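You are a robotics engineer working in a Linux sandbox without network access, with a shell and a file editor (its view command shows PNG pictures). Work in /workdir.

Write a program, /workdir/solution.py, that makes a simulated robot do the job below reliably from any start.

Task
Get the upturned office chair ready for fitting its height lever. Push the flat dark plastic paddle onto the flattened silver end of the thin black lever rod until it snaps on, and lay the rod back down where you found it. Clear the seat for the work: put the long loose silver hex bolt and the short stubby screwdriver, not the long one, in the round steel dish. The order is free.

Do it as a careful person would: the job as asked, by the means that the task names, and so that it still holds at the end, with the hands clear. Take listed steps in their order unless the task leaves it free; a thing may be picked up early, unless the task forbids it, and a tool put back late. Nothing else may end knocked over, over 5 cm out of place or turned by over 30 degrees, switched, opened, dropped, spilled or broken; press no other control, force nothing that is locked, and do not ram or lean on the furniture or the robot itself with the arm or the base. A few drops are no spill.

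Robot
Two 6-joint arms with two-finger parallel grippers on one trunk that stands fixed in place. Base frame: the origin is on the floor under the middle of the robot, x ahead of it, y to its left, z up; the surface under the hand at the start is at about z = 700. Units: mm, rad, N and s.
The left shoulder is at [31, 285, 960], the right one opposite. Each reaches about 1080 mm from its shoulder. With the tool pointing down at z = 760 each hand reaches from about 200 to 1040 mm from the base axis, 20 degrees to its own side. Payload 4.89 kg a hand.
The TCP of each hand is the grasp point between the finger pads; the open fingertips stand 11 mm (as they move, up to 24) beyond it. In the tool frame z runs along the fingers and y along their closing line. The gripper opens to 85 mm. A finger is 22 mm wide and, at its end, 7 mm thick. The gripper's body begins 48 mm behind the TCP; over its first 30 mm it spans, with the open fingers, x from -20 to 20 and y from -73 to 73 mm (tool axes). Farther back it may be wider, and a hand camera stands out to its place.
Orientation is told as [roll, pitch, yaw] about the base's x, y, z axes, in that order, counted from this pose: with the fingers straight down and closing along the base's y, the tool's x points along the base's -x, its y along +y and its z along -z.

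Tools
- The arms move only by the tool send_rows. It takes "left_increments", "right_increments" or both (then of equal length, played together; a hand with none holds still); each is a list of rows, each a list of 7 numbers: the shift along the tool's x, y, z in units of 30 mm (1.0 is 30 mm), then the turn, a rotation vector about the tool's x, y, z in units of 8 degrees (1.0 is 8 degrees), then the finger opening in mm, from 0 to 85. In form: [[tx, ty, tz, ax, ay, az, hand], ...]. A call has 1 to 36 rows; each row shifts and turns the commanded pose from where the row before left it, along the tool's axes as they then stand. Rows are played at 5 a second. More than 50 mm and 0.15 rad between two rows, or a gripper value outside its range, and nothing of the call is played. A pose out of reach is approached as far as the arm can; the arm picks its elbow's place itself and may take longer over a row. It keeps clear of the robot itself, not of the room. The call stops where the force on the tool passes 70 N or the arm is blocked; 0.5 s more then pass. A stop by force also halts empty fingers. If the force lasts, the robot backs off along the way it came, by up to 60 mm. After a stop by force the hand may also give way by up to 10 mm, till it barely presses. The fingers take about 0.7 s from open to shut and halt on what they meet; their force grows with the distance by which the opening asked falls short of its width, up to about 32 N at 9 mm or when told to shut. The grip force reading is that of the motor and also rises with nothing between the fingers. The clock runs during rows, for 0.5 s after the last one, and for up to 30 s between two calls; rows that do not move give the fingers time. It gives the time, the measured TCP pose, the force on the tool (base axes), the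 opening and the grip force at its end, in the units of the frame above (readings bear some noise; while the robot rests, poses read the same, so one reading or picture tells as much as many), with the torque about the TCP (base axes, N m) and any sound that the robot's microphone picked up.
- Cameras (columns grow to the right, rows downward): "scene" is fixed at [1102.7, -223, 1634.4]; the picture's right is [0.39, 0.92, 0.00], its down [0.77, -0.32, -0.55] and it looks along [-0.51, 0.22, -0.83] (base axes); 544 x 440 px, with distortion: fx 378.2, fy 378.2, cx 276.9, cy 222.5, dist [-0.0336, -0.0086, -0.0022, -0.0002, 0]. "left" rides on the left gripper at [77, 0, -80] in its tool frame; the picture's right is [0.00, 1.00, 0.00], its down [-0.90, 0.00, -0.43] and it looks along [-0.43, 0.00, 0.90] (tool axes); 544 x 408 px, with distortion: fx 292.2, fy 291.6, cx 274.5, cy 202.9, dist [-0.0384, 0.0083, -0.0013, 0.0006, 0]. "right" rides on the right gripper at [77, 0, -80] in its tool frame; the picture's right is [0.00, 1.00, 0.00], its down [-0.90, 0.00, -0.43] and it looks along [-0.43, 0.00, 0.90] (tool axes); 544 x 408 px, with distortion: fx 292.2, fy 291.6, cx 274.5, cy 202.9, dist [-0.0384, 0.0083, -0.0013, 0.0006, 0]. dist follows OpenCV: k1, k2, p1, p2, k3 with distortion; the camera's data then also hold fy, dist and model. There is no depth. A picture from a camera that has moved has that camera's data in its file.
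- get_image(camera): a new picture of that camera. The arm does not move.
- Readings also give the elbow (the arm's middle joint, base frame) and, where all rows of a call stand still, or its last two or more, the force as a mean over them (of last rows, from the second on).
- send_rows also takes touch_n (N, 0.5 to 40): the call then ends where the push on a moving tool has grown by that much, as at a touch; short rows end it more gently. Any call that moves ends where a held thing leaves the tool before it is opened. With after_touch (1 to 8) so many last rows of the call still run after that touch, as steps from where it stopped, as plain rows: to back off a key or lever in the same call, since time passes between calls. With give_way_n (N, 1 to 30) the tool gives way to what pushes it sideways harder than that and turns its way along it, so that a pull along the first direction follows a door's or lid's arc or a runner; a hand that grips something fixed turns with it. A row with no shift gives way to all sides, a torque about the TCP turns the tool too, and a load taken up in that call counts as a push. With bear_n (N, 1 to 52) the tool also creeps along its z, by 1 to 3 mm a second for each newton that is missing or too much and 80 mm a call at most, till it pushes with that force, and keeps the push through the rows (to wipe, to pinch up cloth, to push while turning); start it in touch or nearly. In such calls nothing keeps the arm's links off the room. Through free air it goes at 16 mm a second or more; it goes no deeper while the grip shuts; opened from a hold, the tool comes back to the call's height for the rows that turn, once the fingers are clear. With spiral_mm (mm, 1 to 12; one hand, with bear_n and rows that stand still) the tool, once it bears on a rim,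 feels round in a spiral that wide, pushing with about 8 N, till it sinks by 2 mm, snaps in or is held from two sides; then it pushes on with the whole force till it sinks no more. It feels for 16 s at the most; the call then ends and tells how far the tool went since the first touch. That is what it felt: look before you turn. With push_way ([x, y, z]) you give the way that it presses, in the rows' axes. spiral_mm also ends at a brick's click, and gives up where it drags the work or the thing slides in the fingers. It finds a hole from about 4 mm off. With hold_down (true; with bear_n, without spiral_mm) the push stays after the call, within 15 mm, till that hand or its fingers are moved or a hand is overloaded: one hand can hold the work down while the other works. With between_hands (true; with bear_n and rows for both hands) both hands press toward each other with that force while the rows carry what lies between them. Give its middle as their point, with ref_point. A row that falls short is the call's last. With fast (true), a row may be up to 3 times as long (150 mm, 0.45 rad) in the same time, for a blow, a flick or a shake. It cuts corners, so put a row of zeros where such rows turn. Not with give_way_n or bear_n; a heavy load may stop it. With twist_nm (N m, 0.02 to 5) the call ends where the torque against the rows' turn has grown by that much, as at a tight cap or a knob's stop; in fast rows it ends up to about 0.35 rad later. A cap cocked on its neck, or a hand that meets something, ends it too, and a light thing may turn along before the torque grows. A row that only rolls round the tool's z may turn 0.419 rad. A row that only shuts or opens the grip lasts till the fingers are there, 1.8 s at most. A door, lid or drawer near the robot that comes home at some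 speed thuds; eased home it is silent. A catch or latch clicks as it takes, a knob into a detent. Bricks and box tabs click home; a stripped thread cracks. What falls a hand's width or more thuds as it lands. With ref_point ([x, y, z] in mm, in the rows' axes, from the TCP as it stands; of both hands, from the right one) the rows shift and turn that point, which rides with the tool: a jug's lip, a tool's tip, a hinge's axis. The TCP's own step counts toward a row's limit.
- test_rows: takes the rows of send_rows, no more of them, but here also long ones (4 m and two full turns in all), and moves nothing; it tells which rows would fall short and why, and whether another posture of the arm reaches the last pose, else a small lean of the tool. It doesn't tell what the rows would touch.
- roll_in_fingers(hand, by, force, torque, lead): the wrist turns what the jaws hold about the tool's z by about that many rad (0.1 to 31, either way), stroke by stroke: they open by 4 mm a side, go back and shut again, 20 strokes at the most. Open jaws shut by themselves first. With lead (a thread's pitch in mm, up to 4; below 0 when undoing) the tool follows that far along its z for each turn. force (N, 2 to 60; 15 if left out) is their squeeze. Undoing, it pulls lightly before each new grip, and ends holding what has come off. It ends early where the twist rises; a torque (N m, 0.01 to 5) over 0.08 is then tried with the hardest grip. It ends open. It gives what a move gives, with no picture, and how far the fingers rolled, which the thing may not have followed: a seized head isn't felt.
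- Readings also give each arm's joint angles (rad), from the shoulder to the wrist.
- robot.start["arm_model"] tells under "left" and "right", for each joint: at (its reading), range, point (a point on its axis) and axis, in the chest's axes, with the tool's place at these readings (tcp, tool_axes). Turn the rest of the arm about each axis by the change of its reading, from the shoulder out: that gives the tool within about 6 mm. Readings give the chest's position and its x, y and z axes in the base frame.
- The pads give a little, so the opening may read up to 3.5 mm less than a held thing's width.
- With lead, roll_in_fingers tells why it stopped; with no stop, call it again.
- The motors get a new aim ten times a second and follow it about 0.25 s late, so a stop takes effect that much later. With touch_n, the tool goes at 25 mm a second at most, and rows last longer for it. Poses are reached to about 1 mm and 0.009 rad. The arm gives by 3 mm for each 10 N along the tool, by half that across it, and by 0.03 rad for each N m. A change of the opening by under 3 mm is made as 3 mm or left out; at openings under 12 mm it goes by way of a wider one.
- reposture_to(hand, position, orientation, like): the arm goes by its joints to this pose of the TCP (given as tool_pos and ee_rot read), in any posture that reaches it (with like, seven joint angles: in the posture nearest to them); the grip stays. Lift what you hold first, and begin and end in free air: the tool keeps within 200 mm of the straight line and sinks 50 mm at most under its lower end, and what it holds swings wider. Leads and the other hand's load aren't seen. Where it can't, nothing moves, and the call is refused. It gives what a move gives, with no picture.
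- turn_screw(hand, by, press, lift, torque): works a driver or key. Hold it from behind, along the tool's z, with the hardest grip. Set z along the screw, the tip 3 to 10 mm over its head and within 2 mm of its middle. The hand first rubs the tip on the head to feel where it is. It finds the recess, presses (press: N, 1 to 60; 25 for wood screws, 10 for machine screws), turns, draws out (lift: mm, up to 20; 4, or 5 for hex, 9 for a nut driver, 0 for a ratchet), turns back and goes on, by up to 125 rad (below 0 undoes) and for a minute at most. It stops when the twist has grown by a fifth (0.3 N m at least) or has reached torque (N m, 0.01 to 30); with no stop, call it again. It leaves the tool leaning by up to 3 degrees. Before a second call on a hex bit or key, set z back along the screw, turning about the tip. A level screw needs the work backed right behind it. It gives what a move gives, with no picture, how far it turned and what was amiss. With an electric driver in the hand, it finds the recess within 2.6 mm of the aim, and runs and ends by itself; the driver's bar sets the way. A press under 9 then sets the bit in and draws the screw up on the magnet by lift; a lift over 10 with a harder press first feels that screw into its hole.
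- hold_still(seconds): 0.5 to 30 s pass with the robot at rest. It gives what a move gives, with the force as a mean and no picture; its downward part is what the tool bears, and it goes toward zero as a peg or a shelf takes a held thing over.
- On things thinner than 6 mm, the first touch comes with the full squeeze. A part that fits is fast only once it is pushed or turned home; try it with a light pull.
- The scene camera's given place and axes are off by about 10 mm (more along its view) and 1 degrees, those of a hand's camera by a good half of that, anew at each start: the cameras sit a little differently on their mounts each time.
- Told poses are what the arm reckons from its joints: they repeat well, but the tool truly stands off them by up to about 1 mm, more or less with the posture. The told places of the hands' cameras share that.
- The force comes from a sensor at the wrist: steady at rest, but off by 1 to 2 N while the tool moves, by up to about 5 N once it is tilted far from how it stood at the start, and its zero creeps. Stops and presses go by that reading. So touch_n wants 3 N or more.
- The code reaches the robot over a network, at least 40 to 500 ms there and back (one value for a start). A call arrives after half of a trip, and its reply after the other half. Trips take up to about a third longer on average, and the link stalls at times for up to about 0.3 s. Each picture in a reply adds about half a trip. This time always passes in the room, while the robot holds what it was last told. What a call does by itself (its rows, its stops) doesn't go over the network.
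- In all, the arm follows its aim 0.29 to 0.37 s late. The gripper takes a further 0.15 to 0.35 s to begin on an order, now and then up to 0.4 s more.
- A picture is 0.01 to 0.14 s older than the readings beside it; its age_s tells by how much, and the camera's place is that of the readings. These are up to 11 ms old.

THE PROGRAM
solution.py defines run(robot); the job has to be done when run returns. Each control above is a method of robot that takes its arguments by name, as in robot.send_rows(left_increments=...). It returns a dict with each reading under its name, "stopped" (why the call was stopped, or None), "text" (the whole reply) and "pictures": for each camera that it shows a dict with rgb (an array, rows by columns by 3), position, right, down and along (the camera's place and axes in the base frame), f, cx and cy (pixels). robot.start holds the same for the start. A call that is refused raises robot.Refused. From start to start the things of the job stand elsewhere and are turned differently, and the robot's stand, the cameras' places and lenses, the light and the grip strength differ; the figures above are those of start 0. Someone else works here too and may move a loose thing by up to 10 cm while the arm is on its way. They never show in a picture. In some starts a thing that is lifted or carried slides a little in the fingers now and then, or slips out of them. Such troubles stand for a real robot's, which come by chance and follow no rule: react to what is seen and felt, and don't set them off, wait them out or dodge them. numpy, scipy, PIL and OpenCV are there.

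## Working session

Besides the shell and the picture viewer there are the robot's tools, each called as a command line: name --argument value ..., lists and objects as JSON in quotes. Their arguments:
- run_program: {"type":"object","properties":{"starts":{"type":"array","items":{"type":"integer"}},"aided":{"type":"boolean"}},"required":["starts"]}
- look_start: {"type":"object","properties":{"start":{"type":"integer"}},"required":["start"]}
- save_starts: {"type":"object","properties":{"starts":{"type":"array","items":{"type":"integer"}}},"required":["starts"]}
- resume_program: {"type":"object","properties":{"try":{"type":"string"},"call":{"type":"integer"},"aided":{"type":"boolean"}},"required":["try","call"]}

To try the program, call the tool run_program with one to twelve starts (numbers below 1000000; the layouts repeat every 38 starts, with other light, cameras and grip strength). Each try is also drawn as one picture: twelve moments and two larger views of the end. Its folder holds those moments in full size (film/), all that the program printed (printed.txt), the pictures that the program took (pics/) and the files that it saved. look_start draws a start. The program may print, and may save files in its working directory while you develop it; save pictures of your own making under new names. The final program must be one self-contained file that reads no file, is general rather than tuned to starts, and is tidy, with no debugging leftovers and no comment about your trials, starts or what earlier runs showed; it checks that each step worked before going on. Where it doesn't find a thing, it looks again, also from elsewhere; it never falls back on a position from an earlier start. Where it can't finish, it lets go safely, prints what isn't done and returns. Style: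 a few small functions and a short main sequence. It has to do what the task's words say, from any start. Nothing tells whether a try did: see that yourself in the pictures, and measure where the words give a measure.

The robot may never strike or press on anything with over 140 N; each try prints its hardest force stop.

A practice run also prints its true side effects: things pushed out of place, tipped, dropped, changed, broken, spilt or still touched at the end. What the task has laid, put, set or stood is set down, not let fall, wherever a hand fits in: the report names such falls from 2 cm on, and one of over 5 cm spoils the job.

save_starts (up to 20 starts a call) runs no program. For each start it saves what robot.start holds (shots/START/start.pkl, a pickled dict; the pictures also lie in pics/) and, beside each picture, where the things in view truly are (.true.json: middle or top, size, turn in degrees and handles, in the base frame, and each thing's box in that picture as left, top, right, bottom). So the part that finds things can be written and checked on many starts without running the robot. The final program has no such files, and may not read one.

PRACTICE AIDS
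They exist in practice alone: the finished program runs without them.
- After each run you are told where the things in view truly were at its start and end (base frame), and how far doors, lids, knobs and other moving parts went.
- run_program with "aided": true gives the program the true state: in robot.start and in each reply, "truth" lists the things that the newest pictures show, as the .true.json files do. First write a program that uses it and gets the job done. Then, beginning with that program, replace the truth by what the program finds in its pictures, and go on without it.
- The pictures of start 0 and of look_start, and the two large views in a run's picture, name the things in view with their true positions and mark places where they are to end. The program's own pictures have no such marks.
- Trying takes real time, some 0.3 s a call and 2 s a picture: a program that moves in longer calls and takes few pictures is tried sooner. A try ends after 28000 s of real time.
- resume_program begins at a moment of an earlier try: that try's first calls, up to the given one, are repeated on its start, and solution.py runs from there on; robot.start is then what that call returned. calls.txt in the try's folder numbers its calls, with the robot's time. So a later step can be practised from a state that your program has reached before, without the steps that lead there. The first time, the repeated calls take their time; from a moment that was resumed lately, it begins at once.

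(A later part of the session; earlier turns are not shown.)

```bash
cd /workdir && cat src/f_find.py src/g_grasp.py; cat dev/debug.py; cat dev/lg.sh
```

```text
# ---------------------------------------------------------------- finding things

def find_chair(body):
    """Draw both hands back and look ahead for the chair, whose legs reach out over the bench."""
    views = []
    for height, yaw in ((1150, 10), (1250, -10)):
        for hand, arm in body.arms.items():
            body.go(hand, arm.postures([430, -230 * arm.side, height], tool_axes(yaw * arm.side, 35))[0])
        views += [body.look(hand) for hand in HANDS]
        chair = locate(views, 'chair', [1000, 0, SEAT], 500)
        if chair.score > LOOKS['chair'].sure:
            body.room.chair = chair
            return
    raise Trouble('the chair is not to be seen')


def calibrate(body, hand):
    """Learn how a hand's camera sits on its mount, from views of the bench; give points on the bench."""
    chair = body.room.chair
    way = unit((body.arms[hand].base - chair.point) * [1, 1, 0])
    ahead = np.degrees(np.arctan2(-way[1], -way[0]))
    for aside in (0, -160, 160):
        spot = np.r_[chair.point[:2], BENCH] + 500 * way + aside * body.arms[hand].side * np.cross(UP, way)
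        views = [view for distance, slant, yaw in ((420, 10, 0), (260, 20, -60), (260, 20, 60), (230, 40, 0))
                 if (view := body.look_at(spot, distance, [hand], slant=slant, bearing=ahead + yaw))]
        body.mount[hand], spots = fit_mount([view.picture for view in views], spot)
        if spots > 100:
            return np.concatenate([bench_points(view, spot) for view in views])
    raise Trouble(f'the {hand} camera shows too little of the bench')


def sight(room, views, name, centre, radius, laid_at=None):
    """The likeliest place of a thing within a radius of a spot, on the surface at that spot's height.

    A thing needs less proof at the place where it was laid down.
    """
    def weight(points):
        trust = 0.12 * (np.linalg.norm(points - laid_at.point, axis=-1) < 12) if laid_at else 0
        return room.may_bear(name, points) * (1 + trust)

    return locate(views, name, centre, radius, weight)


def note(room, view, name, centre, radius):
    """Note where a wide view seems to show a thing whose place is not known."""
    if name not in room.things and (place := sight(room, [view], name, centre, radius)).score > LOOKS[name].sure:
        room.things[name] = place


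def survey(body):
    """Find the chair, set up the cameras, mark out the bench and take stock of the seat."""
    find_chair(body)
    bench = np.concatenate([calibrate(body, hand) for hand in HANDS])
    body.room.mark_out(bench, [arm.base for arm in body.arms.values()])
    views = [view for spot in seat_spots(body.room.chair)[:2] if (view := body.look_at(spot, 300))]
    if views:
        body.room.chair = locate(views, 'chair', body.room.chair.point, 40)
    for view, name in itertools.product(views, FOR_THE_DISH):
        note(body.room, view, name, body.room.chair.world([*SEAT_MIDDLE, 0]), 280)


def seat_spots(chair):
    """The seat's quarters, the nearer ones first."""
    spots = chair.world([(*(SEAT_MIDDLE + (ahead * 80, way * 120)), 0) for ahead in SIDES for way in SIDES])
    return sorted(spots, key=lambda spot: (spot - chair.point) @ unit(chair.point * [1, 1, 0]))


def search_spots(room, name):
    """Where to look for a thing, the likeliest spots first."""
    bench = [np.array([x, y, BENCH]) for x in (550, 750, 380) for y in (-130, 230, -380, 450)]
    spots = [spot for spot in bench if off_seat(room.chair, spot) > 40 and beyond(room.bench, spot) < 30]
    if name in FOR_THE_DISH:
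        spots = seat_spots(room.chair) + spots
    if last := room.things.get(name):
        spots = [np.array([last.x, last.y, level]) for level in {last.z, BENCH} - {DISH_FLOOR}] + spots
    if name in FOR_THE_DISH and 'dish' in room.things:
        spots.append(np.array([*room.things['dish'][:2], DISH_FLOOR]))
    near = last or (name == 'paddle' and room.things.get('rod'))
    return sorted(spots, key=lambda spot: near.apart(spot) if near else 0)


def look_closely(body, name):
    """Look closely at a thing's noted place until two looks in a row agree on where it is; else forget the place."""
    looks, guess = LOOKS[name], body.room.things.pop(name)
    laid_at = guess if name in body.laid and guess.z == DISH_FLOOR else None
    for more in (0, 15, 0, 15):
        views = [view for slant in looks.slants
                 if (view := body.look_at(guess.point, looks.distance, slant=slant + more))]
        place = sight(body.room, views, name, guess.point, 130, laid_at) if views else guess._replace(score=0)
        if place.score > looks.sure and place.apart(guess) < 8:
            body.room.things[name] = place
            return place
        if place.score < 0.8 * looks.sure:
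            return None
        guess = place
    return None


def find(body, name):
    """Where a thing lies now. Looks where it was last seen, then everywhere, then again from other angles."""
    spots = search_spots(body.room, name)
    if name in body.room.things and (place := look_closely(body, name)):
        return place
    for slant, spot in itertools.product((15, 35), spots):
        if view := body.look_at(spot, {BENCH: 400, SEAT: 300, DISH_FLOOR: 220}[spot[2]], slant=slant):
            for wanted in dict.fromkeys(['dish', name] if spot[2] == BENCH else [name]):
                note(body.room, view, wanted, spot, 260)
        if name in body.room.things and (place := look_closely(body, name)):
            return place
    raise Stuck(f'the {name} is not to be seen')


# ---------------------------------------------------------------- picking up and setting down

Hold = namedtuple('Hold', 'along up width opening heading cost')
Hold.__doc__ = """Where on a thing the pads close, its width there, the opening that clears it, and the way across."""
HOLDS = {'bolt': [Hold(1, 6.7, 10, 28, 0, 0), Hold(-8, 7.3, 10, 28, 0, 8), Hold(11, 6, 10, 28, 0, 8),
                  Hold(1, 6.7, 10, 20, 0, 12), Hold(0, 6, 58, 76, 90, 30), Hold(0, 6, 58, 70, 90, 40)],
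         'stubby': [Hold(-20, 15, 32, 52, 0, 0), Hold(-14, 15, 32, 43, 0, 12), Hold(27, 13, 5, 21, 0, 25),
                    Hold(35, 13, 5, 21, 0, 35)],
         'rod': [Hold(-20, 7.2, 8, 30, 0, 0)],
         'paddle': [Hold(-12, 7, 46, 66, 0, 0)]}
HOLDS['lever'] = HOLDS['rod'] + [Hold(24, 9, 8, 30, 0, 15), Hold(85, 11.5, 8, 30, 0, 35)]
TIP_GAP = 1.5       # between the fingertips and the surface under them
TOUCH = 6.          # the push that counts as a touch
GIVE = 30.          # leaves the surface under the fingers out of their clearance


class Grasp(namedtuple('Grasp', 'name hand hold tcp axes skew hover cost')):
    """The tool's pose in a thing's own frame. The closing fingers turn the thing by skew."""

    def tool(self, place):
        """The tool's pose on the thing as it lies at a place."""
        pivot = np.array([self.hold.along, 0, 0])
        spin = turn('z', place.yaw + self.skew)
        return place.world(pivot) + (self.tcp - pivot) @ spin.T, spin @ self.axes

    @property
    def load(self):
        """The thing's balls in the tool frame."""
        balls = SHAPES[self.name]
        return np.c_[(balls[:, :3] - self.tcp) @ self.axes, balls[:, 3]]


def pad_poses(hold, flips, leans, rolls):
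    """Tool poses in a thing's frame that set the pads as low as they can go, and how far they then reach past it."""
    axes = turn('z', hold.heading + flips) @ turn('x', rolls) @ tool_axes(0, leans)
    slope = np.abs(axes[:, 2])
    aside = 7 * np.minimum(slope[:, 0] / 0.5, 1)
    contact = np.max([finger_reach(gap) - (hold.up - TIP_GAP - (11 - aside) * slope[:, 0] - (gap / 2 + 7) * slope[:, 1])
                      / slope[:, 2] for gap in (hold.width, hold.opening)], 0)
    pad = np.stack([-np.sign(axes[:, 2, 0]) * aside, 0 * aside, contact], -1)
    return [hold.along, 0, hold.up] - np.einsum('nij,nj->ni', axes, pad), axes, finger_reach(hold.width) - contact


def fouls(name, hold, tcps, axes):
    """Whether the shutting fingers would meet a thicker part of a thing first."""
    return (between(carried(finger_balls(hold.width), tcps, axes), SHAPES[name]) < -2.6) & (hold.heading == 0)


def tightness(clearance):
    """The cost of having only this much room."""
    return np.where(clearance > 0, 4 * np.maximum(14 - clearance, 0), np.inf)


def grasps(body, name, place, leans=range(-70, 71, 5), rolls=range(-30, 31, 10), skews=range(-48, 49, 12)):
    """The ways to take a thing that lies at a place, best first."""
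    found = []
    for hand, hold, skew in itertools.product(HANDS, HOLDS[name], skews):
        if hold.heading and skew:
            continue
        hold = hold._replace(opening=hold.opening + 0.3 * abs(skew),
                             cost=hold.cost + body.random.uniform(0, 12 * body.misses[name]))
        flips, lean, roll = grid((0, 180), leans, rolls)
        tcps, axes, depth = pad_poses(hold, flips, lean, roll)
        points, frames = Grasp(name, hand, hold, tcps, axes, skew, 0, 0).tool(place)
        postures = body.arms[hand].postures(points, frames)
        in_reach = body.arms[hand].unfold(postures)[2] > STRETCHED
        usable = np.flatnonzero(in_reach & (depth > 2) & ~fouls(name, hold, tcps, axes))

        def room(back, up=0):
            moved = body.arms[hand].postures((points - back * frames[:, :, 2] + up * UP)[usable], frames[usable])
            return body.clearance(hand, moved, hold.opening, NO_LOAD, alone=True, give=GIVE, ignore=name)

        if len(usable):
            near = np.minimum.reduce([room(0), room(0, 25), room(20), room(45)])
            hovers = np.where(np.minimum(room(70), room(90)) > 10, 90, 45)
            costs = (0.4 * np.abs(lean) + np.abs(roll) + 6 * np.maximum(0.7 * hold.up - depth, 0)
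                     + 0.15 * effort(body.posture(hand), postures))[usable]
            turning = abs(skew) * (0.6 + abs(skew) / 80) * np.sqrt(hold.width / 10)
            crossing = 0.04 * max(place.y * body.arms[hand].side, 0)
            costs += hold.cost + turning + crossing + tightness(near) + 0.1 * (90 - hovers)
            found += [Grasp(name, hand, hold, tcps[i], axes[i], skew, back, cost)
                      for i, back, cost in zip(usable, hovers, costs) if np.isfinite(cost)]
    return sorted(found, key=lambda grasp: grasp.cost)


def require(body, grasp, condition, complaint):
    """Give a grasp up, and count it as missed, unless the condition holds."""
    if not condition:
        body.misses[grasp.name] += 1
        raise Trouble(f'the {grasp.name} {complaint}')


def check_hold(body, grasp):
    """The fingers must stand as far apart as the thing, held as meant, keeps them."""
    require(body, grasp, -3.5 < body.gap(grasp.hand) - grasp.hold.width < 2.5, 'does not sit between the fingers')


def still_lies(view, name, place):
    """False if a view from well above does not show a thing at its place."""
    seen = search([view], name, place.point, 6, 1.5, place.yaw + np.linspace(-6, 6, 5))
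    share = view.shows(place.world(SHAPES[name][:, :3]))
    return seen.score >= 0.75 * share * LOOKS[name].sure or unit(view.eye - place.point)[2] < 0.7


def hover(body, grasp, place):
    """Bring the open hand before a thing."""
    tcp, axes = grasp.tool(place)
    require(body, grasp, body.reach_pose(grasp.hand, tcp - grasp.hover * axes[:, 2], axes), 'is out of reach')


def grip(body, grasp, place):
    """From the hover, feel the fingers down round a thing and shut them."""
    hand, (tcp, axes) = grasp.hand, grasp.tool(place)
    body.set_fingers(hand, grasp.hold.opening)
    if body.slide(hand, tcp - 20 * axes[:, 2], axes, touch_n=TOUCH) or body.slide(hand, tcp, step=2.5, touch_n=TOUCH):
        require(body, grasp, np.linalg.norm(body.pose(hand)[0] - tcp) < 4, 'does not let the fingers by')
        body.slide(hand, body.pose(hand)[0] + TIP_GAP * UP)
    body.set_fingers(hand, 0)
    check_hold(body, grasp)
    body.held[hand], body.refuge[hand] = grasp, body.room.things.pop(grasp.name)
    body.laid.discard(grasp.name)


def pick_up(body, grasp):
    """Hover over a thing, see that it still lies there, grip it and lift it."""
    name, hand, place = grasp.name, grasp.hand, body.room.things[grasp.name]
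    hover(body, grasp, place)
    require(body, grasp, body.misses[name] > 1 or still_lies(body.look(hand), name, place), 'has moved')
    grip(body, grasp, place)
    body.found.setdefault(name, place)
    body.slide(hand, body.aim[hand][0] + 20 * UP, step=6.)
    check_hold(body, grasp)


def under_load(body, hand):
    """The place that lies under what a hand holds."""
    grasp, (tcp, axes) = body.held[hand], body.pose(hand)
    heading = axes @ grasp.axes.T
    middle, yaw = tcp - heading @ grasp.tcp, np.degrees(np.arctan2(heading[1, 0], heading[0, 0]))
    return Place(*middle[:2], float(body.room.levels(middle)), yaw)


def let_go(body, hand):
    """Open the fingers a little, draw them back the way they point, and open them wide."""
    grasp, (tcp, axes) = body.held[hand], body.pose(hand)
    if grasp:
        body.room.things[grasp.name], body.held[hand] = under_load(body, hand), None
    body.set_fingers(hand, min(max(body.gap(hand) + 14, body.opening[hand]), 85))
    ways = np.array([-70 * axes[:, 2], 70 * UP, -45 * axes[:, 2], 45 * UP, 25 * UP])
    steps = (tcp + np.multiply.outer(ways, [0.3, 0.6, 1]).swapaxes(1, 2)).reshape(-1, 3)
    postures = body.arms[hand].postures(steps, np.tile(axes, (len(steps), 1, 1)))
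    room = body.clearance(hand, postures, give=GIVE, ignore=grasp and grasp.name).reshape(-1, 3).min(1)
    body.slide(hand, tcp + ways[np.argmax(np.minimum(room, 6))], step=8.)
    if body.clearance(hand, body.posture(hand)[None], 85.)[0] > 3:
        body.set_fingers(hand, 85)


def set_down(body, hand, tcp):
    """Lower what the hand holds and let go where it touches; if that is not at about this pose, lift it again."""
    start = body.aim[hand][0]
    touched = (body.slide(hand, tcp + 14 * UP, step=5., touch_n=TOUCH)
               or body.slide(hand, tcp - 22 * UP, step=1.5, touch_n=TOUCH / 1.5))
    if not body.bears(hand):
        raise Trouble(f'the {body.held[hand].name} has slipped out of the fingers')
    if not touched or body.pose(hand)[0][2] > tcp[2] + 20:
        body.slide(hand, start, step=8.)
        return False
    body.slide(hand, body.pose(hand)[0] + 0.8 * UP)
    body.laid.add(body.held[hand].name)
    let_go(body, hand)
    return True


def lay(body, hand, place):
    """Lay what the hand holds at a place that is free."""
    name, (tcp, axes) = body.held[hand].name, body.held[hand].tool(place)
    free = body.room.levels(place.point) == place.z and body.room.clearance(placed(SHAPES[name], place), give=GIVE) > 0
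    if not (free and body.reach_pose(hand, tcp + 22 * UP, axes) and set_down(body, hand, tcp)):
        raise Trouble(f'the {name} cannot be laid down there')


import time as _time, pickle as _pickle, traceback as _tb
_run = run
_NAMES = {'bolt': 'hex bolt', 'stubby': 'stubby screwdriver', 'dish': 'steel parts dish', 'rod': 'height lever rod', 'paddle': 'lever paddle', 'lever': 'height lever rod'}
def run(robot):
    np.set_printoptions(precision=1, suppress=True, linewidth=200)
    out = open('log.txt', 'w'); G = globals(); S = {'truth': {}, 'n': 0, 'body': None}; views = []
    def log(*a): out.write(' '.join(map(str, a)) + '\n'); out.flush()
    def P(p): return 'None' if p is None else f'({p.x:.1f},{p.y:.1f},{p.z:.0f} y{p.yaw:.1f} s{p.score:.2f})'
    def T(n):
        t = S['truth'].get(_NAMES.get(n)); return '' if t is None else f"true {t['centre']} y{t.get('yaw')} tilt{t.get('tilt')}"
    class Spy:
        start = robot.start; Refused = robot.Refused
        def __getattr__(s, k):
            def f(**kw):
                r = getattr(robot, k)(**kw); S['n'] += 1
                if 'truth' in r and k == 'get_image': S['truth'] = {t['name']: t for t in r['truth']}
                if k == 'send_rows':
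                    h = 'left' if 'left_increments' in kw else 'right'
                    extra = [l for l in r['text'].split('\n') if l and not l.startswith(('left_', 'right_', 'left joints', 'right joints', 'chest', 'time', 'truth'))]
                    opts = {a: b for a, b in kw.items() if 'incr' not in a and a != 'push_way'}
                    if extra or r['stopped'] or 'bear_n' in opts or kw[h + '_increments'][-1][6] == 0:
                        log(f"   #{S['n']} t{r['time']:.0f} {h} {len(kw[h + '_increments'])}r", opts or '', np.array(r[h + '_tool_pos']), 'F', np.array(r[h + '_force']), 'gap', r[h + '_finger_gap'], r[h + '_grip_force'], ' '.join(extra).replace('the force on the tool changed by as much as was asked; the commanded pose now lies on the row\'s line, as far along as the tool got', 'TOUCH').replace('; the commanded pose is now the measured one', '')[:300])
                return r
            return f
    def wrapf(name, before=None, after=None):
        f = G[name]
        def g(*a, **k):
            if before: before(*a, **k)
            r = f(*a, **k)
            if after: after(r, *a, **k)
            return r
        G[name] = g
    def keep(r, room, vs, name, centre, radius, *a):
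        log(f"  #{S['n']} sight {name} r{radius}", P(r), T(name))
        for i, view in enumerate(vs[::-1]): views.append((S['n'] - i, name, view.picture, view.eye, view.axes, view.blockers, tuple(r), S['truth'].get(_NAMES[name])))
    def init(body, *a): S['body'] = body
    def inhand(body, *a):
        if 'truth' not in robot.start: return
        for h in HANDS:
            g = body.held[h]
            if g:
                for cam in (h, 'scene'):
                    body.robot.get_image(camera=cam); t = S['truth'].get(_NAMES[g.name])
                    if t:
                        tcp, ax = body.pose(h); R = ax @ g.axes.T
                        mid = {'bolt': 8.5, 'stubby': 16, 'rod': 8, 'lever': 8, 'paddle': 7}[g.name]
                        log('   inhand', g.name, (np.array(t['centre']) - tcp) @ R + g.tcp - [0, 0, mid], 'dyaw', round(wrap(t['yaw'] + 90 * (g.name in ('rod', 'lever', 'paddle')) - np.degrees(np.arctan2(R[1, 0], R[0, 0]))), 1), 'tilt', t.get('tilt')); break
    wrapf('sight', after=keep)
    def sl(r, view, name, place):
        log(f"  #{S['n']} still {name}", r, T(name)); views.append((S['n'], name, view.picture, view.eye, view.axes, view.blockers, tuple(place), S['truth'].get(_NAMES[name])))
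    wrapf('still_lies', after=sl)
    wrapf('plan_fitting', after=lambda r, body, rod, paddle: log('plan', r[0].hand, np.r_[rod.local(r[2].point), r[2].yaw - rod.yaw], 'depth', depth_on_blade(rod, paddle)))
    wrapf('survey', init, lambda r, body: log('chair', P(body.room.chair), 'mounts', body.mount['left'][:3], body.mount['right'][:3]))
    wrapf('survey', after=lambda r, body: _pickle.dump((body.room.bench.points[body.room.bench.vertices], body.room.span.points[body.room.span.vertices]), open('hull.pkl', 'wb')))
    wrapf('pick_up', lambda body, g: log(f"#{S['n']} PICK {g.name} {g.hand} tilt{np.degrees(np.arccos(-g.axes[2,2])):.0f} roll{np.degrees(np.arcsin(g.axes[2,1])):.0f} sk{g.skew} {tuple(g.hold)} hv{g.hover} c{g.cost:.0f}"))
    wrapf('set_down', lambda body, hand, tcp: (log(f"#{S['n']} SET", tcp), inhand(body)))
    wrapf('push_home', lambda body, g, site, d: (log(f"#{S['n']} PUSH", P(site)), inhand(body)), lambda r, *a: log('pushed', r))
    wrapf('holds_fast', after=lambda r, *a: log('fast', r))
    wrapf('plan_raking', after=lambda r, body, name, place: log(f"#{S['n']} RAKE", name, P(place), r[0].hand, r[0].hold.along, r[1], r[3]))
    wrapf('sweep', lambda body, hand, name, tcp, axes, stroke, rise: log(f"#{S['n']} SWEEP", hand, name, tcp, axes[:, 2] * 10, stroke, rise), lambda r, body, *a: log('swept', body.now['left_force'], body.now['right_force']))
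    wrapf('recover', lambda body: log(f"#{S['n']} RECOVER"))
    G['print'] = lambda *a: log('PRINT', *a)
    try: _run(Spy())
    except Exception: log(_tb.format_exc()); raise
    finally:
        log('cpu', round(_time.process_time())); _pickle.dump(views, open('views.pkl', 'wb'))
#!/bin/bash
# lg.sh run [grep pattern]: compact log
sed -e 's/stopped in row/@row/' -e "s/{'touch_n': \([0-9.]*\)}/T\1/" -e 's/  */ /g' -e 's/\.0\([],]\)/\1/g' /workdir/runs/$1/log.txt | grep -E "${2:-.}" | cut -c1-${3:-230}
```

```bash
cd /workdir && cat src/b_view.py src/c_looks.py src/d_room.py
```

```text
# ---------------------------------------------------------------- pictures

class View:
    """A picture, the camera's true place, and the pixels in which nothing hides the work."""

    def __init__(self, picture, mount=np.zeros(6), blockers=()):
        self.picture, self.blockers = picture, np.reshape(blockers, (-1, 4))
        told = np.array([picture['right'], picture['down'], picture['along']], float)
        self.eye = picture['position'] + mount[:3] @ told
        self.axes = Rotation.from_rotvec(mount[3:6]).as_matrix() @ told
        self.focal = np.array([picture['f'], picture.get('fy', picture['f'])], float)
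        self.middle = np.array([picture['cx'], picture['cy']], float)
        self.lens = np.array(picture.get('dist', np.zeros(5)), float)

    def project(self, points):
        seen = (points - self.eye) @ self.axes.T
        x, y = np.moveaxis(np.clip(seen[..., :2] / np.maximum(seen[..., 2:], 1e-3), -2, 2), -1, 0)
        k1, k2, p1, p2 = self.lens[:4]
        r2 = x * x + y * y
        gain = 1 + k1 * np.minimum(r2, 2) + k2 * np.minimum(r2, 2) ** 2
        bent = [x * gain + 2 * p1 * x * y + p2 * (r2 + 2 * x * x), y * gain + 2 * p2 * x * y + p1 * (r2 + 2 * y * y)]
        return np.stack(bent, -1) * self.focal + self.middle

    def cast(self, pixels, height):
        """Where the pixels' rays meet a level plane."""
        matrix = np.array([[self.focal[0], 0, self.middle[0]], [0, self.focal[1], self.middle[1]], [0, 0, 1]])
        plain = cv2.undistortPoints(np.reshape(pixels, (-1, 1, 2)), matrix, self.lens)[:, 0]
        rays = np.c_[plain, np.ones(len(plain))] @ self.axes
        return self.eye + rays * (height - self.eye[2]) / rays[:, 2:]

    def clear(self):
        """1 at the pixels that no blocker covers."""
        mask = np.ones(self.picture['rgb'].shape[:2], np.float32)
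        ring = np.linspace(0, 2 * np.pi, 16, endpoint=False)[:, None]
        for *centre, radius in self.blockers:
            ray = centre - self.eye
            if ray @ self.axes[2] > radius:
                across = unit(np.cross(ray, self.axes[1]))
                outline = centre + radius * (np.cos(ring) * across + np.sin(ring) * unit(np.cross(ray, across)))
                cv2.fillConvexPoly(mask, np.round(self.project(outline)).astype(np.int32), 0)
        return mask

    def shows(self, points):
        """The share of these points that the picture shows."""
        return cv2.remap(self.clear, self.project(points[None]).astype(np.float32), None, cv2.INTER_NEAREST).mean()

    def footprint(self, point):
        """The width of a pixel at a point."""
        return np.linalg.norm(self.eye - point) / self.focal[0]

    def from_above(self, centre, cells, step):
        """The picture laid on a level plane (rows along y, columns along x): log colours, NaN where unseen."""
        offsets = np.arange(-cells, cells + 1) * step
        x, y = np.meshgrid(centre[0] + offsets, centre[1] + offsets)
        where = self.project(np.stack([x, y, np.full_like(x, centre[2])], -1)).astype(np.float32)
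        softness = max(0.5, 0.4 * step / self.footprint(centre))
        rgb = cv2.GaussianBlur(self.picture['rgb'].astype(np.float32), (0, 0), softness)
        colours = np.log(cv2.remap(rgb, where, None, cv2.INTER_LINEAR) + 6)
        colours[cv2.remap(self.clear, where, None, cv2.INTER_LINEAR) < 0.999] = np.nan
        return colours


def blur(layer, size):
    """A Gaussian blur that leaves out unseen cells."""
    seen = ~np.isnan(layer)
    total = cv2.GaussianBlur(np.where(seen, layer, np.float32(0)), (0, 0), size)
    return np.where(seen, total / (cv2.GaussianBlur(seen.astype(np.float32), (0, 0), size) + 1e-6), layer)


def mean(terms):
    terms = list(terms)
    return sum(terms) / np.float32(len(terms))


def feature_maps(colours, pixel, step):
    """Lightness, tints, fine detail and edges of a plane on which a pixel covers so many cells.

    Edges are given by the cosine and sine of twice their direction, which fade where there is none.
    """
    red, green, blue = np.moveaxis(colours, -1, 0)
    grain = max(1., pixel)
    maps = {'light': (red + green + blue) / 3, 'green': blur(green - (red + 0.5 * blue) / 1.5, 1.5 * grain),
            'yellow': (red + green) / 2 - blue}
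    detail = np.abs(maps['light'] - blur(maps['light'], 1.5 / step))
    maps['detail'] = np.log(blur(detail, 2 / step) + 0.003)
    slopes = [np.gradient(layer * (grain / faint)) for layer, faint in
              ((blur(maps['light'], 0.7 * grain), 0.015), (maps['green'], 0.004))]
    squares = [np.nan_to_num(across + 1j * down) ** 2 for down, across in slopes]
    edges = (sum(squares) / (sum(map(np.abs, squares)) + 1)).astype(np.complex64)
    return {**maps, 'cos': edges.real.copy(), 'sin': edges.imag.copy()}


class Trial:
    """Tries a thing's looks against a view, at one heading and every middle on a grid at once.

    Spots are (along, across, up) from the thing's middle on the surface that bears it.
    """

    def __init__(self, view, centre, radius, reach, step):
        self.view, self.centre, self.step = view, centre, step
        self.inner, self.margin = int(radius / step), int(reach / step) + 4
        self.yaw, self.planes = 0., {}

    def read(self, name, spot):
        along, across, up = spot
        if up not in self.planes:
            colours = self.view.from_above(self.centre + up * UP, self.inner + self.margin, self.step)
            self.planes[up] = feature_maps(colours, self.view.footprint(self.centre) / self.step, self.step)
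        offset = complex(along, across) * np.exp(1j * np.radians(self.yaw)) / self.step
        row, column = round(offset.imag) + self.margin, round(offset.real) + self.margin
        return self.planes[up][name][row:row + 2 * self.inner + 1, column:column + 2 * self.inner + 1]

    def contrast(self, name, full, pairs):
        """From 0 to 1: how fully the first spot of each pair shows more of a feature than all the others."""
        shares = ((self.read(name, more) - functools.reduce(np.maximum, [self.read(name, spot) for spot in less]))
                  / np.float32(full) for more, *less in pairs)
        return mean(np.tanh(np.fmax(share, 0)) for share in shares)

    def edges(self, *lines):
        """Up to 1: how well edges run along these lines of spots."""
        terms = []
        for a, b in itertools.chain(*map(itertools.pairwise, lines)):
            spot = ((a[0] + b[0]) / 2, (a[1] + b[1]) / 2, a[2])
            twice = 2 * (np.arctan2(b[1] - a[1], b[0] - a[0]) + np.radians(self.yaw + 90))
            terms.append(self.read('cos', spot) * float(np.cos(twice)) + self.read('sin', spot) * float(np.sin(twice)))
        return mean(terms)


def search(views, name, centre, radius, step, yaws, allowed=None):
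    """The placing of a thing round centre (x, y, height of its support) that the views bear out best."""
    centre, looks = np.asarray(centre, float), LOOKS[name]
    trials = [Trial(view, centre, radius, looks.reach, step) for view in views]
    offsets = np.arange(-trials[0].inner, trials[0].inner + 1) * step
    x, y = np.meshgrid(centre[0] + offsets, centre[1] + offsets)
    weight = 1 if allowed is None else allowed(np.stack([x, y, np.full_like(x, centre[2])], -1))
    scores = []
    for yaw in yaws:
        for trial in trials:
            trial.yaw = yaw
        scores.append((weight * mean(looks.match(trial) for trial in trials)).astype(np.float32))
    scores = np.array(scores)
    top = scores.max()
    hills = ndimage.label(scores > top - 0.02, np.ones((3, 3, 3)))[0]
    hill = np.nonzero(hills == hills.flat[scores.argmax()])
    middle = np.average([x[hill[1:]], y[hill[1:]], np.asarray(yaws)[hill[0]]], 1, scores[hill] - top + 0.021)
    return Place(*middle[:2], centre[2], wrap(middle[2]), float(top))


def locate(views, name, centre, radius, allowed=None):
    """Search coarsely at all headings, then finely round the best placing."""
    step, stride = LOOKS[name].step, LOOKS[name].stride
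    found = search(views, name, centre, radius, step, np.arange(0, 360, stride), allowed)
    for share, flips in ((1 / 2, (0, 180)), (1 / 5, (0,))):
        yaws = [0] if stride == 360 else np.add.outer(flips, np.linspace(-2, 2, 9) * stride * share).ravel() + found.yaw
        found = search(views, name, found.point, 8 * step * share, step * share, yaws, allowed)
    return found


# ---------------------------------------------------------------- the bench, and the hand cameras' mounts

def bench_points(view, centre, cells=50, step=8.):
    """Points all over the stretch of bench that a view shows round a spot, told by its colour."""
    maps, middle = feature_maps(view.from_above(centre, cells, step), 1., step), (slice(cells - 15, cells + 16),) * 2
    alike = np.all([np.abs(maps[name] - np.nanmedian(maps[name][middle])) < spread
                    for name, spread in (('green', 0.02), ('yellow', 0.06), ('light', 0.5))], 0)
    stretches = ndimage.label(ndimage.binary_opening(alike, np.ones((3, 3))))[0]
    rows, columns = np.nonzero(np.isin(stretches, stretches[middle]) & (stretches > 0))
    return centre + step * np.c_[columns - cells, rows - cells, 0 * rows]


def bench_grain(view, centre, cells):
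    """The bench top's fine mottle from above at 1 mm a cell, and where it is bare."""
    level = view.from_above(centre, cells, 1.).mean(-1)
    grain = np.nan_to_num(blur(level, 1.2) - blur(level, 6), nan=1)
    bare = cv2.erode((np.abs(grain) < 0.06).astype(np.uint8), np.ones((9, 9)))
    return grain * bare, bare


def matching_spots(first, second, slack, half=24):
    """Pairs of cells at which two maps of the bench show the same patch."""
    pairs = []
    spots = range(half + slack, len(first[0]) - half - slack, half)
    for row, column in itertools.product(spots, spots):
        patch = np.s_[row - half:row + half + 1, column - half:column + half + 1]
        if min(first[1][patch].mean(), second[1][patch].mean()) < 0.95:
            continue
        wide = half + slack
        fit = cv2.matchTemplate(second[0][row - wide:row + wide + 1, column - wide:column + wide + 1],
                                first[0][patch], cv2.TM_CCOEFF_NORMED)
        _, likeness, _, (u, v) = cv2.minMaxLoc(fit)
        if likeness > 0.35 and 0 < min(u, v) and max(u, v) < 2 * slack:
            fine = [(a - c) / (2 * (a - 2 * b + c) - 1e-9) for a, b, c in (fit[v, u - 1:u + 2], fit[v - 1:v + 2, u])]
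            pairs.append([(column, row), (column + u - slack + fine[0], row + v - slack + fine[1])])
    return np.reshape(pairs, (-1, 2, 2))


def fit_mount(pictures, centre, cells=230):
    """The shift and turn of a hand camera that make its views of the bench agree, and how many spots bear it out."""
    mount, spread = np.zeros(6), np.array([6, 6, 6, 0.012, 0.012, 0.012])
    for slack in (24, 6):
        views = [View(picture, mount) for picture in pictures]
        grains = [bench_grain(view, centre, cells) for view in views]
        ties = []
        for i, j in itertools.combinations(range(len(views)), 2):
            pairs = matching_spots(grains[i], grains[j], slack) + centre[:2] - cells
            if len(pairs):
                points = np.concatenate([pairs, np.full((len(pairs), 2, 1), BENCH)], -1)
                ties.append((i, j, views[i].project(points[:, 0]), views[j].project(points[:, 1])))

        def misfit(mount):
            views = [View(picture, mount) for picture in pictures]
            gaps = [(views[i].cast(a, BENCH) - views[j].cast(b, BENCH))[:, :2].ravel() for i, j, a, b in ties]
            return np.concatenate(gaps + [mount / spread])

        solution = least_squares(misfit, mount, loss='cauchy', f_scale=1., x_scale=spread)
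        mount = solution.x
    return mount, int(np.sum(np.abs(solution.fun[:-6]).reshape(-1, 2).max(1, initial=0) < 1))


# ---------------------------------------------------------------- what the things look like

SEAT_MIDDLE = np.array([-30., 23.])     # from the column, in the chair's axes, like the two outlines below
COVER = np.array([(-40, -222), (20, -216), (80, -199), (128, -181), (149, -157), (161, -100), (162, -10), (161, 92),
                  (152, 188), (140, 230), (92, 259), (20, 267), (-70, 266), (-148, 248), (-220, 182), (-221, 110),
                  (-218, 20), (-215, -70), (-209, -136), (-193, -181), (-154, -209), (-100, -221)])
SEAT_SIDE = ConvexHull([(182, 121), (164, 217), (111, 267), (-30, 287), (-133, 278), (-203, 252), (-236, 222),
                        (-245, 173), (-234, -72), (-224, -152), (-191, -207), (-124, -236), (-30, -243), (87, -229),
                        (166, -173), (182, -76)])
SIDES = (-1, 1)
FITTED = -134.                          # the paddle's middle from the rod's, once it is on


def line(a, b, up, count):
    return [(*spot, up) for spot in np.linspace(a, b, count + 1)]


def circle(radius, up, count):
    return [(radius * np.cos(angle), radius * np.sin(angle), up) for angle in np.linspace(0, 2 * np.pi, count + 1)]


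def seat_outline(scale, up):
    return [(*spot, up) for spot in SEAT_MIDDLE + scale * (COVER - SEAT_MIDDLE)]


def chair_match(trial):
    """A grey cover inside a black rim, paler bench round it, and a black plate with four screws on it."""
    cover = zip(seat_outline(0.97, 0), seat_outline(1.025, 0))
    bench = zip(seat_outline(1.2, -70), seat_outline(1.05, -35))
    plate = [((way * 70, v, 0), (way * 46, v, 0)) for way in SIDES for v in (-40, 0, 40)]
    plate += [((u, 5 + way * 122, 0), (u, 5 + way * 109, 0)) for way in SIDES for u in (-50, -20, 20, 50)]
    corners = [(ahead * 76, 5 + way * 100, way) for ahead in SIDES for way in SIDES]
    screws = [((u, v, 4), (u, v + way * 11, 4), (u * 1.12, v, 4), (u * 0.85, v, 4)) for u, v, way in corners]
    return (0.35 * trial.contrast('light', 0.4, cover) + 0.25 * trial.contrast('light', 1, bench)
            + 0.25 * trial.contrast('light', 0.4, plate) + 0.15 * trial.contrast('light', 0.8, screws))


def dish_match(trial):
    """A round rim over a round floor, less green than the bench."""
    bench = zip(circle(92, 41, 16), circle(60, 41, 16))
    return (0.65 * trial.edges(circle(74.5, 41, 40)) + 0.2 * trial.edges(circle(63.5, 12, 24))
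            + 0.15 * trial.contrast('green', 0.03, bench))


def steel(trial, pairs):
    """Bare steel shows as bright, except in the steel dish, where it shows by its fine detail."""
    return trial.contrast(*(('detail', 0.5) if trial.centre[2] == DISH_FLOOR else ('light', 0.5)), pairs)


def bolt_match(trial):
    """A steel bar of the right length, with a wider head. Among the dish's reflections its outline counts for more."""
    bar = [((u, 0, up), (u, -11, up), (u, 11, up)) for u, up in zip(range(-14, 27, 6), [8] * 3 + [5] * 4)]
    ends = [((25, 0, 5), (35, 0, 5)), ((-26, 0, 8), (-37, 0, 8))]
    head = [((-25, way * 6, 10), (25, way * 8.5, 5)) for way in SIDES]
    sides = [line((-19, way * 4.5), (28, way * 4.5), 7, 6) for way in SIDES]
    faces = [line((-29, -9), (-29, 9), 10, 3), line((29, -3), (29, 3), 5, 1)]
    faces += [line((-21.5, way * 6), (-21.5, way * 9), 10, 1) for way in SIDES]
    shine = 0.59 * steel(trial, bar) + 0.22 * steel(trial, ends) + 0.19 * steel(trial, head)
    outline = 0.63 * trial.edges(*sides) + 0.37 * trial.edges(*faces)
    return shine + (0.5 if trial.centre[2] == DISH_FLOOR else 0.32) * (outline - shine)


def stubby_match(trial):
    """A yellow collar between a fat dark handle and a short steel shaft."""
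    collar = [((8, v, 14), (-10, v, 14), (24, v, 14)) for v in (-5, 0, 5)]
    shaft = [((u, 0, 14), (u, -8, 14), (u, 8, 14)) for u in (18, 23, 28, 33)]
    handle = [line((-39, way * 16), (-5, way * 15), 16, 5) for way in SIDES]
    return 0.4 * trial.contrast('yellow', 0.4, collar) + 0.35 * steel(trial, shaft) + 0.25 * trial.edges(*handle)


def shank_match(trial):
    """A thin dark bar with a collar."""
    spots = [(u, 4 * round(2 + u / 100)) for u in range(-85, 135, 12)]
    bar = [((u, way * 9, up), (u, way * 2.5, up)) for u, up in spots for way in SIDES]
    sides = [line((u - 1, way * 4), (u + 1, way * 4), up, 1) for u, up in spots[::2] for way in SIDES]
    collar = [((52 + ahead * 9, way * 7.5, 12), (52, way * 7.5, 12)) for way in SIDES for ahead in SIDES]
    end = [((142, way * 1.5, 12), (133, way * 1.5, 12)) for way in SIDES]
    return (0.4 * trial.contrast('light', 0.4, bar) + 0.24 * trial.edges(*sides)
            + 0.24 * trial.contrast('light', 0.4, collar) + 0.12 * trial.contrast('light', 0.3, end))


def rod_match(trial):
    """The shank, sloping down to a pale blade."""
    blade = [((u, 0, 4), (u + 36, way * 3, 4)) for u in (-120, -112, -104) for way in SIDES]
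    return 0.85 * shank_match(trial) + 0.15 * trial.contrast('light', 0.5, blade)


def paddle_outline(middle, up):
    lines = [line((38.5, -12), (38.5, 12), up, 3), line((-38.5, -12), (-38.5, 12), up, 3)]
    for way in SIDES:
        lines += [line((-26, way * 23), (8, way * 23), up, 4), line((10, way * 23), (38, way * 13), up, 4),
                  line((-37, way * 16), (-31, way * 22), up, 1)]
    return [np.add(spots, (middle, 0, 0)) for spots in lines]


def paddle_match(trial):
    """An outline that tapers to the socket, a little less green than the bench, and of no strong colour."""
    rim = [((u, way * (v + 8), 14), (u, way * (v - 5), 14)) for way in SIDES
           for u, v in ((-25, 23), (-10, 23), (5, 23), (20, 19), (32, 15))]
    rim += [((way * 47, v, 14), (way * 33, v, 14)) for way in SIDES for v in (-7, 7)]
    both_ways = rim + [pair[::-1] for pair in rim]
    colour = 0.5 * trial.contrast('green', 0.6, rim) + trial.contrast('yellow', 0.5, both_ways)
    return 0.65 * trial.edges(*paddle_outline(0, 14)) + 0.35 * trial.contrast('green', 0.04, rim) - colour


def lever_match(trial):
    """The shank with the paddle over its blade."""
    return 0.5 * shank_match(trial) + 0.5 * trial.edges(*paddle_outline(FITTED, 12))


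Looks = namedtuple('Looks', 'match reach step stride sure distance slants')
Looks.__doc__ = """How to find a thing: its score, how far its spots lie from its middle, the coarse search's steps
in place and heading, the score that proves it, and the distance and slants from which it shows best."""
LOOKS = {'chair': Looks(chair_match, 380, 8., 5, 0.3, 300, [0]),
         'dish': Looks(dish_match, 95, 3., 360, 0.5, 280, [10]),
         'bolt': Looks(bolt_match, 40, 2., 9, 0.68, 190, [25, 0]),
         'stubby': Looks(stubby_match, 45, 2., 9, 0.7, 190, [0]),
         'rod': Looks(rod_match, 145, 3., 3, 0.66, 310, [0]),
         'paddle': Looks(paddle_match, 50, 2., 9, 0.58, 190, [25]),
         'lever': Looks(lever_match, 175, 3., 3, 0.64, 380, [0])}


# ---------------------------------------------------------------- the room's obstacles

def row_of_balls(first, last, height, radius, across=0.):
    count = int((last - first) / radius / 1.3) + 2
    return [(x, across, height, radius) for x in np.linspace(first, last, count)]


SHAPES = {name: np.array(balls, float) for name, balls in {
    'bolt': row_of_balls(-16, 24, 6, 5) + [(-24, 0, 9, 9)],
    'stubby': row_of_balls(-33, -3, 16, 15) + [(9, 0, 15, 8)] + row_of_balls(18, 43, 15, 3.5),
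    'rod': row_of_balls(-130, 132, 8, 4.5) + [(52, 0, 10, 9.5)],
    'paddle': [ball for across in (-16, 0, 16) for ball in row_of_balls(-32, 32 - abs(across), 7, 6.5, across)],
}.items()}
SHAPES['lever'] = np.r_[SHAPES['rod'], SHAPES['paddle'] + [FITTED, 0, 0, 0]]


def placed(balls, place):
    return np.c_[place.world(balls[:, :3]), balls[:, 3]]


def corner(a, b):
    """The distance from a solid, given how far a point is outside it in two square directions."""
    return np.hypot(np.maximum(a, 0), np.maximum(b, 0)) + np.minimum(np.maximum(a, b), 0)


def beyond(outline, points):
    """How far outside a convex outline points are, seen from above."""
    return (points[..., :2] @ outline.equations[:, :2].T + outline.equations[:, 2]).max(-1)


def off_seat(chair, points):
    return beyond(SEAT_SIDE, chair.local(points))


def off_mechanism(chair, points):
    """The distance from the tilt mechanism, its knob and the gas lift."""
    u, v, z = np.moveaxis(chair.local(points), -1, 0)
    return np.minimum.reduce([
        corner(corner(np.abs(u) - 89, np.abs(np.abs(v - 5) - 100) - 15), z - 7),
        corner(corner(np.abs(u) - 56, np.abs(v - 5) - 100), z - 14),
        corner(corner(np.abs(u) - 48, np.abs(v + 8) - 66), z - 46),
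        corner(np.hypot(u, v - 85) - 33, z - 130),
        np.hypot(u, v) - np.where(z < 190, 17, 28)])


def off_chair(chair, points, give):
    """The distance from the chair. Its five legs can swing round, so they count as a solid cone."""
    radius, z = np.hypot(points[..., 0] - chair.x, points[..., 1] - chair.y), points[..., 2] - chair.z
    legs = corner(radius - 325, np.maximum(0.97 * (340 + 0.245 * np.minimum(radius, 300) - z), z - 505))
    return np.minimum.reduce([corner(off_seat(chair, points), z + give), off_mechanism(chair, points), legs])


def off_dish(dish, points):
    """The distance from the dish's flaring wall."""
    radius, z = np.hypot(points[..., 0] - dish.x, points[..., 1] - dish.y), points[..., 2] - dish.z
    share = np.clip((z - 14) / 26, 0, 1)
    return np.hypot(radius - 65 - 8 * share, z - 14 - 26 * share) - 3


def off_trunk(points):
    return corner(points[..., 0] - 160, points[..., 2] - 810)


def off_furniture(span, points):
    """The distance from the unseen space round the span of the work, where tall things may stand."""
    return corner(130 - beyond(span, points), points[..., 2] - BENCH - 280)


def between(balls, others):
    """For each row of balls, the least gap to the other balls."""
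    a, b = balls[..., :3], others[..., :3]
    squares = dot(a, a)[..., None] - 2 * a @ np.swapaxes(b, -1, -2) + dot(b, b)[..., None, :]
    return (np.sqrt(np.maximum(squares, 0)) - balls[..., 3:] - others[..., None, :, 3]).min((-1, -2))


class Room:
    """Where the bench, the chair and the loose things were last seen."""

    def __init__(self):
        self.chair, self.things = None, {}
        self.bench = self.span = None       # outlines round the bench and the seat, and round these and the robot

    def mark_out(self, bench, shoulders):
        """Draw the outlines, given points on the bench."""
        points = np.r_[bench[off_seat(self.chair, bench) > 100], self.chair.world(seat_outline(1.05, 0))]
        self.bench, self.span = ConvexHull(points[:, :2]), ConvexHull(np.r_[points, shoulders][:, :2])

    def clearance(self, balls, floor=BENCH, give=0., ignore=None):
        """For each row of balls, the least gap to anything known; bench and seat count as lower by give."""
        points = balls[..., :3]
        distances = [points[..., 2] - floor + give, off_trunk(points)]
        if self.chair:
            distances.append(off_chair(self.chair, points, give))
        if self.span:
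            distances.append(off_furniture(self.span, points))
        if 'dish' in self.things:
            distances.append(off_dish(self.things['dish'], points))
        gaps = [(np.minimum.reduce(distances) - balls[..., 3]).min(-1)]
        gaps += [between(balls, placed(SHAPES[name], place)) for name, place in self.things.items()
                 if name in SHAPES and name != ignore]
        return np.minimum.reduce(gaps)

    def levels(self, points):
        """The height of the surface under each point."""
        from_dish = np.linalg.norm(points[..., :2] - self.things.get('dish', (np.inf, np.inf))[:2], axis=-1)
        return np.where(off_seat(self.chair, points) < 0, SEAT, np.where(from_dish < 70, DISH_FLOOR, BENCH))

    def may_bear(self, name, points):
        """Whether a thing's middle could rest at these points."""
        if name == 'dish':
            return off_seat(self.chair, points) > 0
        free = (self.levels(points) == points[..., 2]) & (off_mechanism(self.chair, points + 8 * UP) > 3)
        if name in FOR_THE_DISH:
            free &= (beyond(self.bench, points) < 0) | (points[..., 2] > BENCH)
        for key, place in self.things.items():
            if key == 'dish':
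                free &= off_dish(place, points + 8 * UP) > 13
            elif key != name and name in FOR_THE_DISH:
                free &= between(np.insert(points + 8 * UP, 3, 0, -1)[..., None, :], placed(SHAPES[key], place)) > 4
        return free

    def screens(self):
        """Balls that fill the upright parts of the chair, which hide what lies behind them."""
        if not self.chair:
            return np.zeros((0, 4))
        balls = [(0, 0, z, 20 if z < 200 else 30) for z in range(50, 420, 20)]
        balls += [(0, 85, z, 33) for z in range(20, 110, 20)]
        balls += [(u, v, 20, 30) for u in (-18, 18) for v in range(-66, 50, 22)]
        return placed(np.array(balls, float), self.chair)
```

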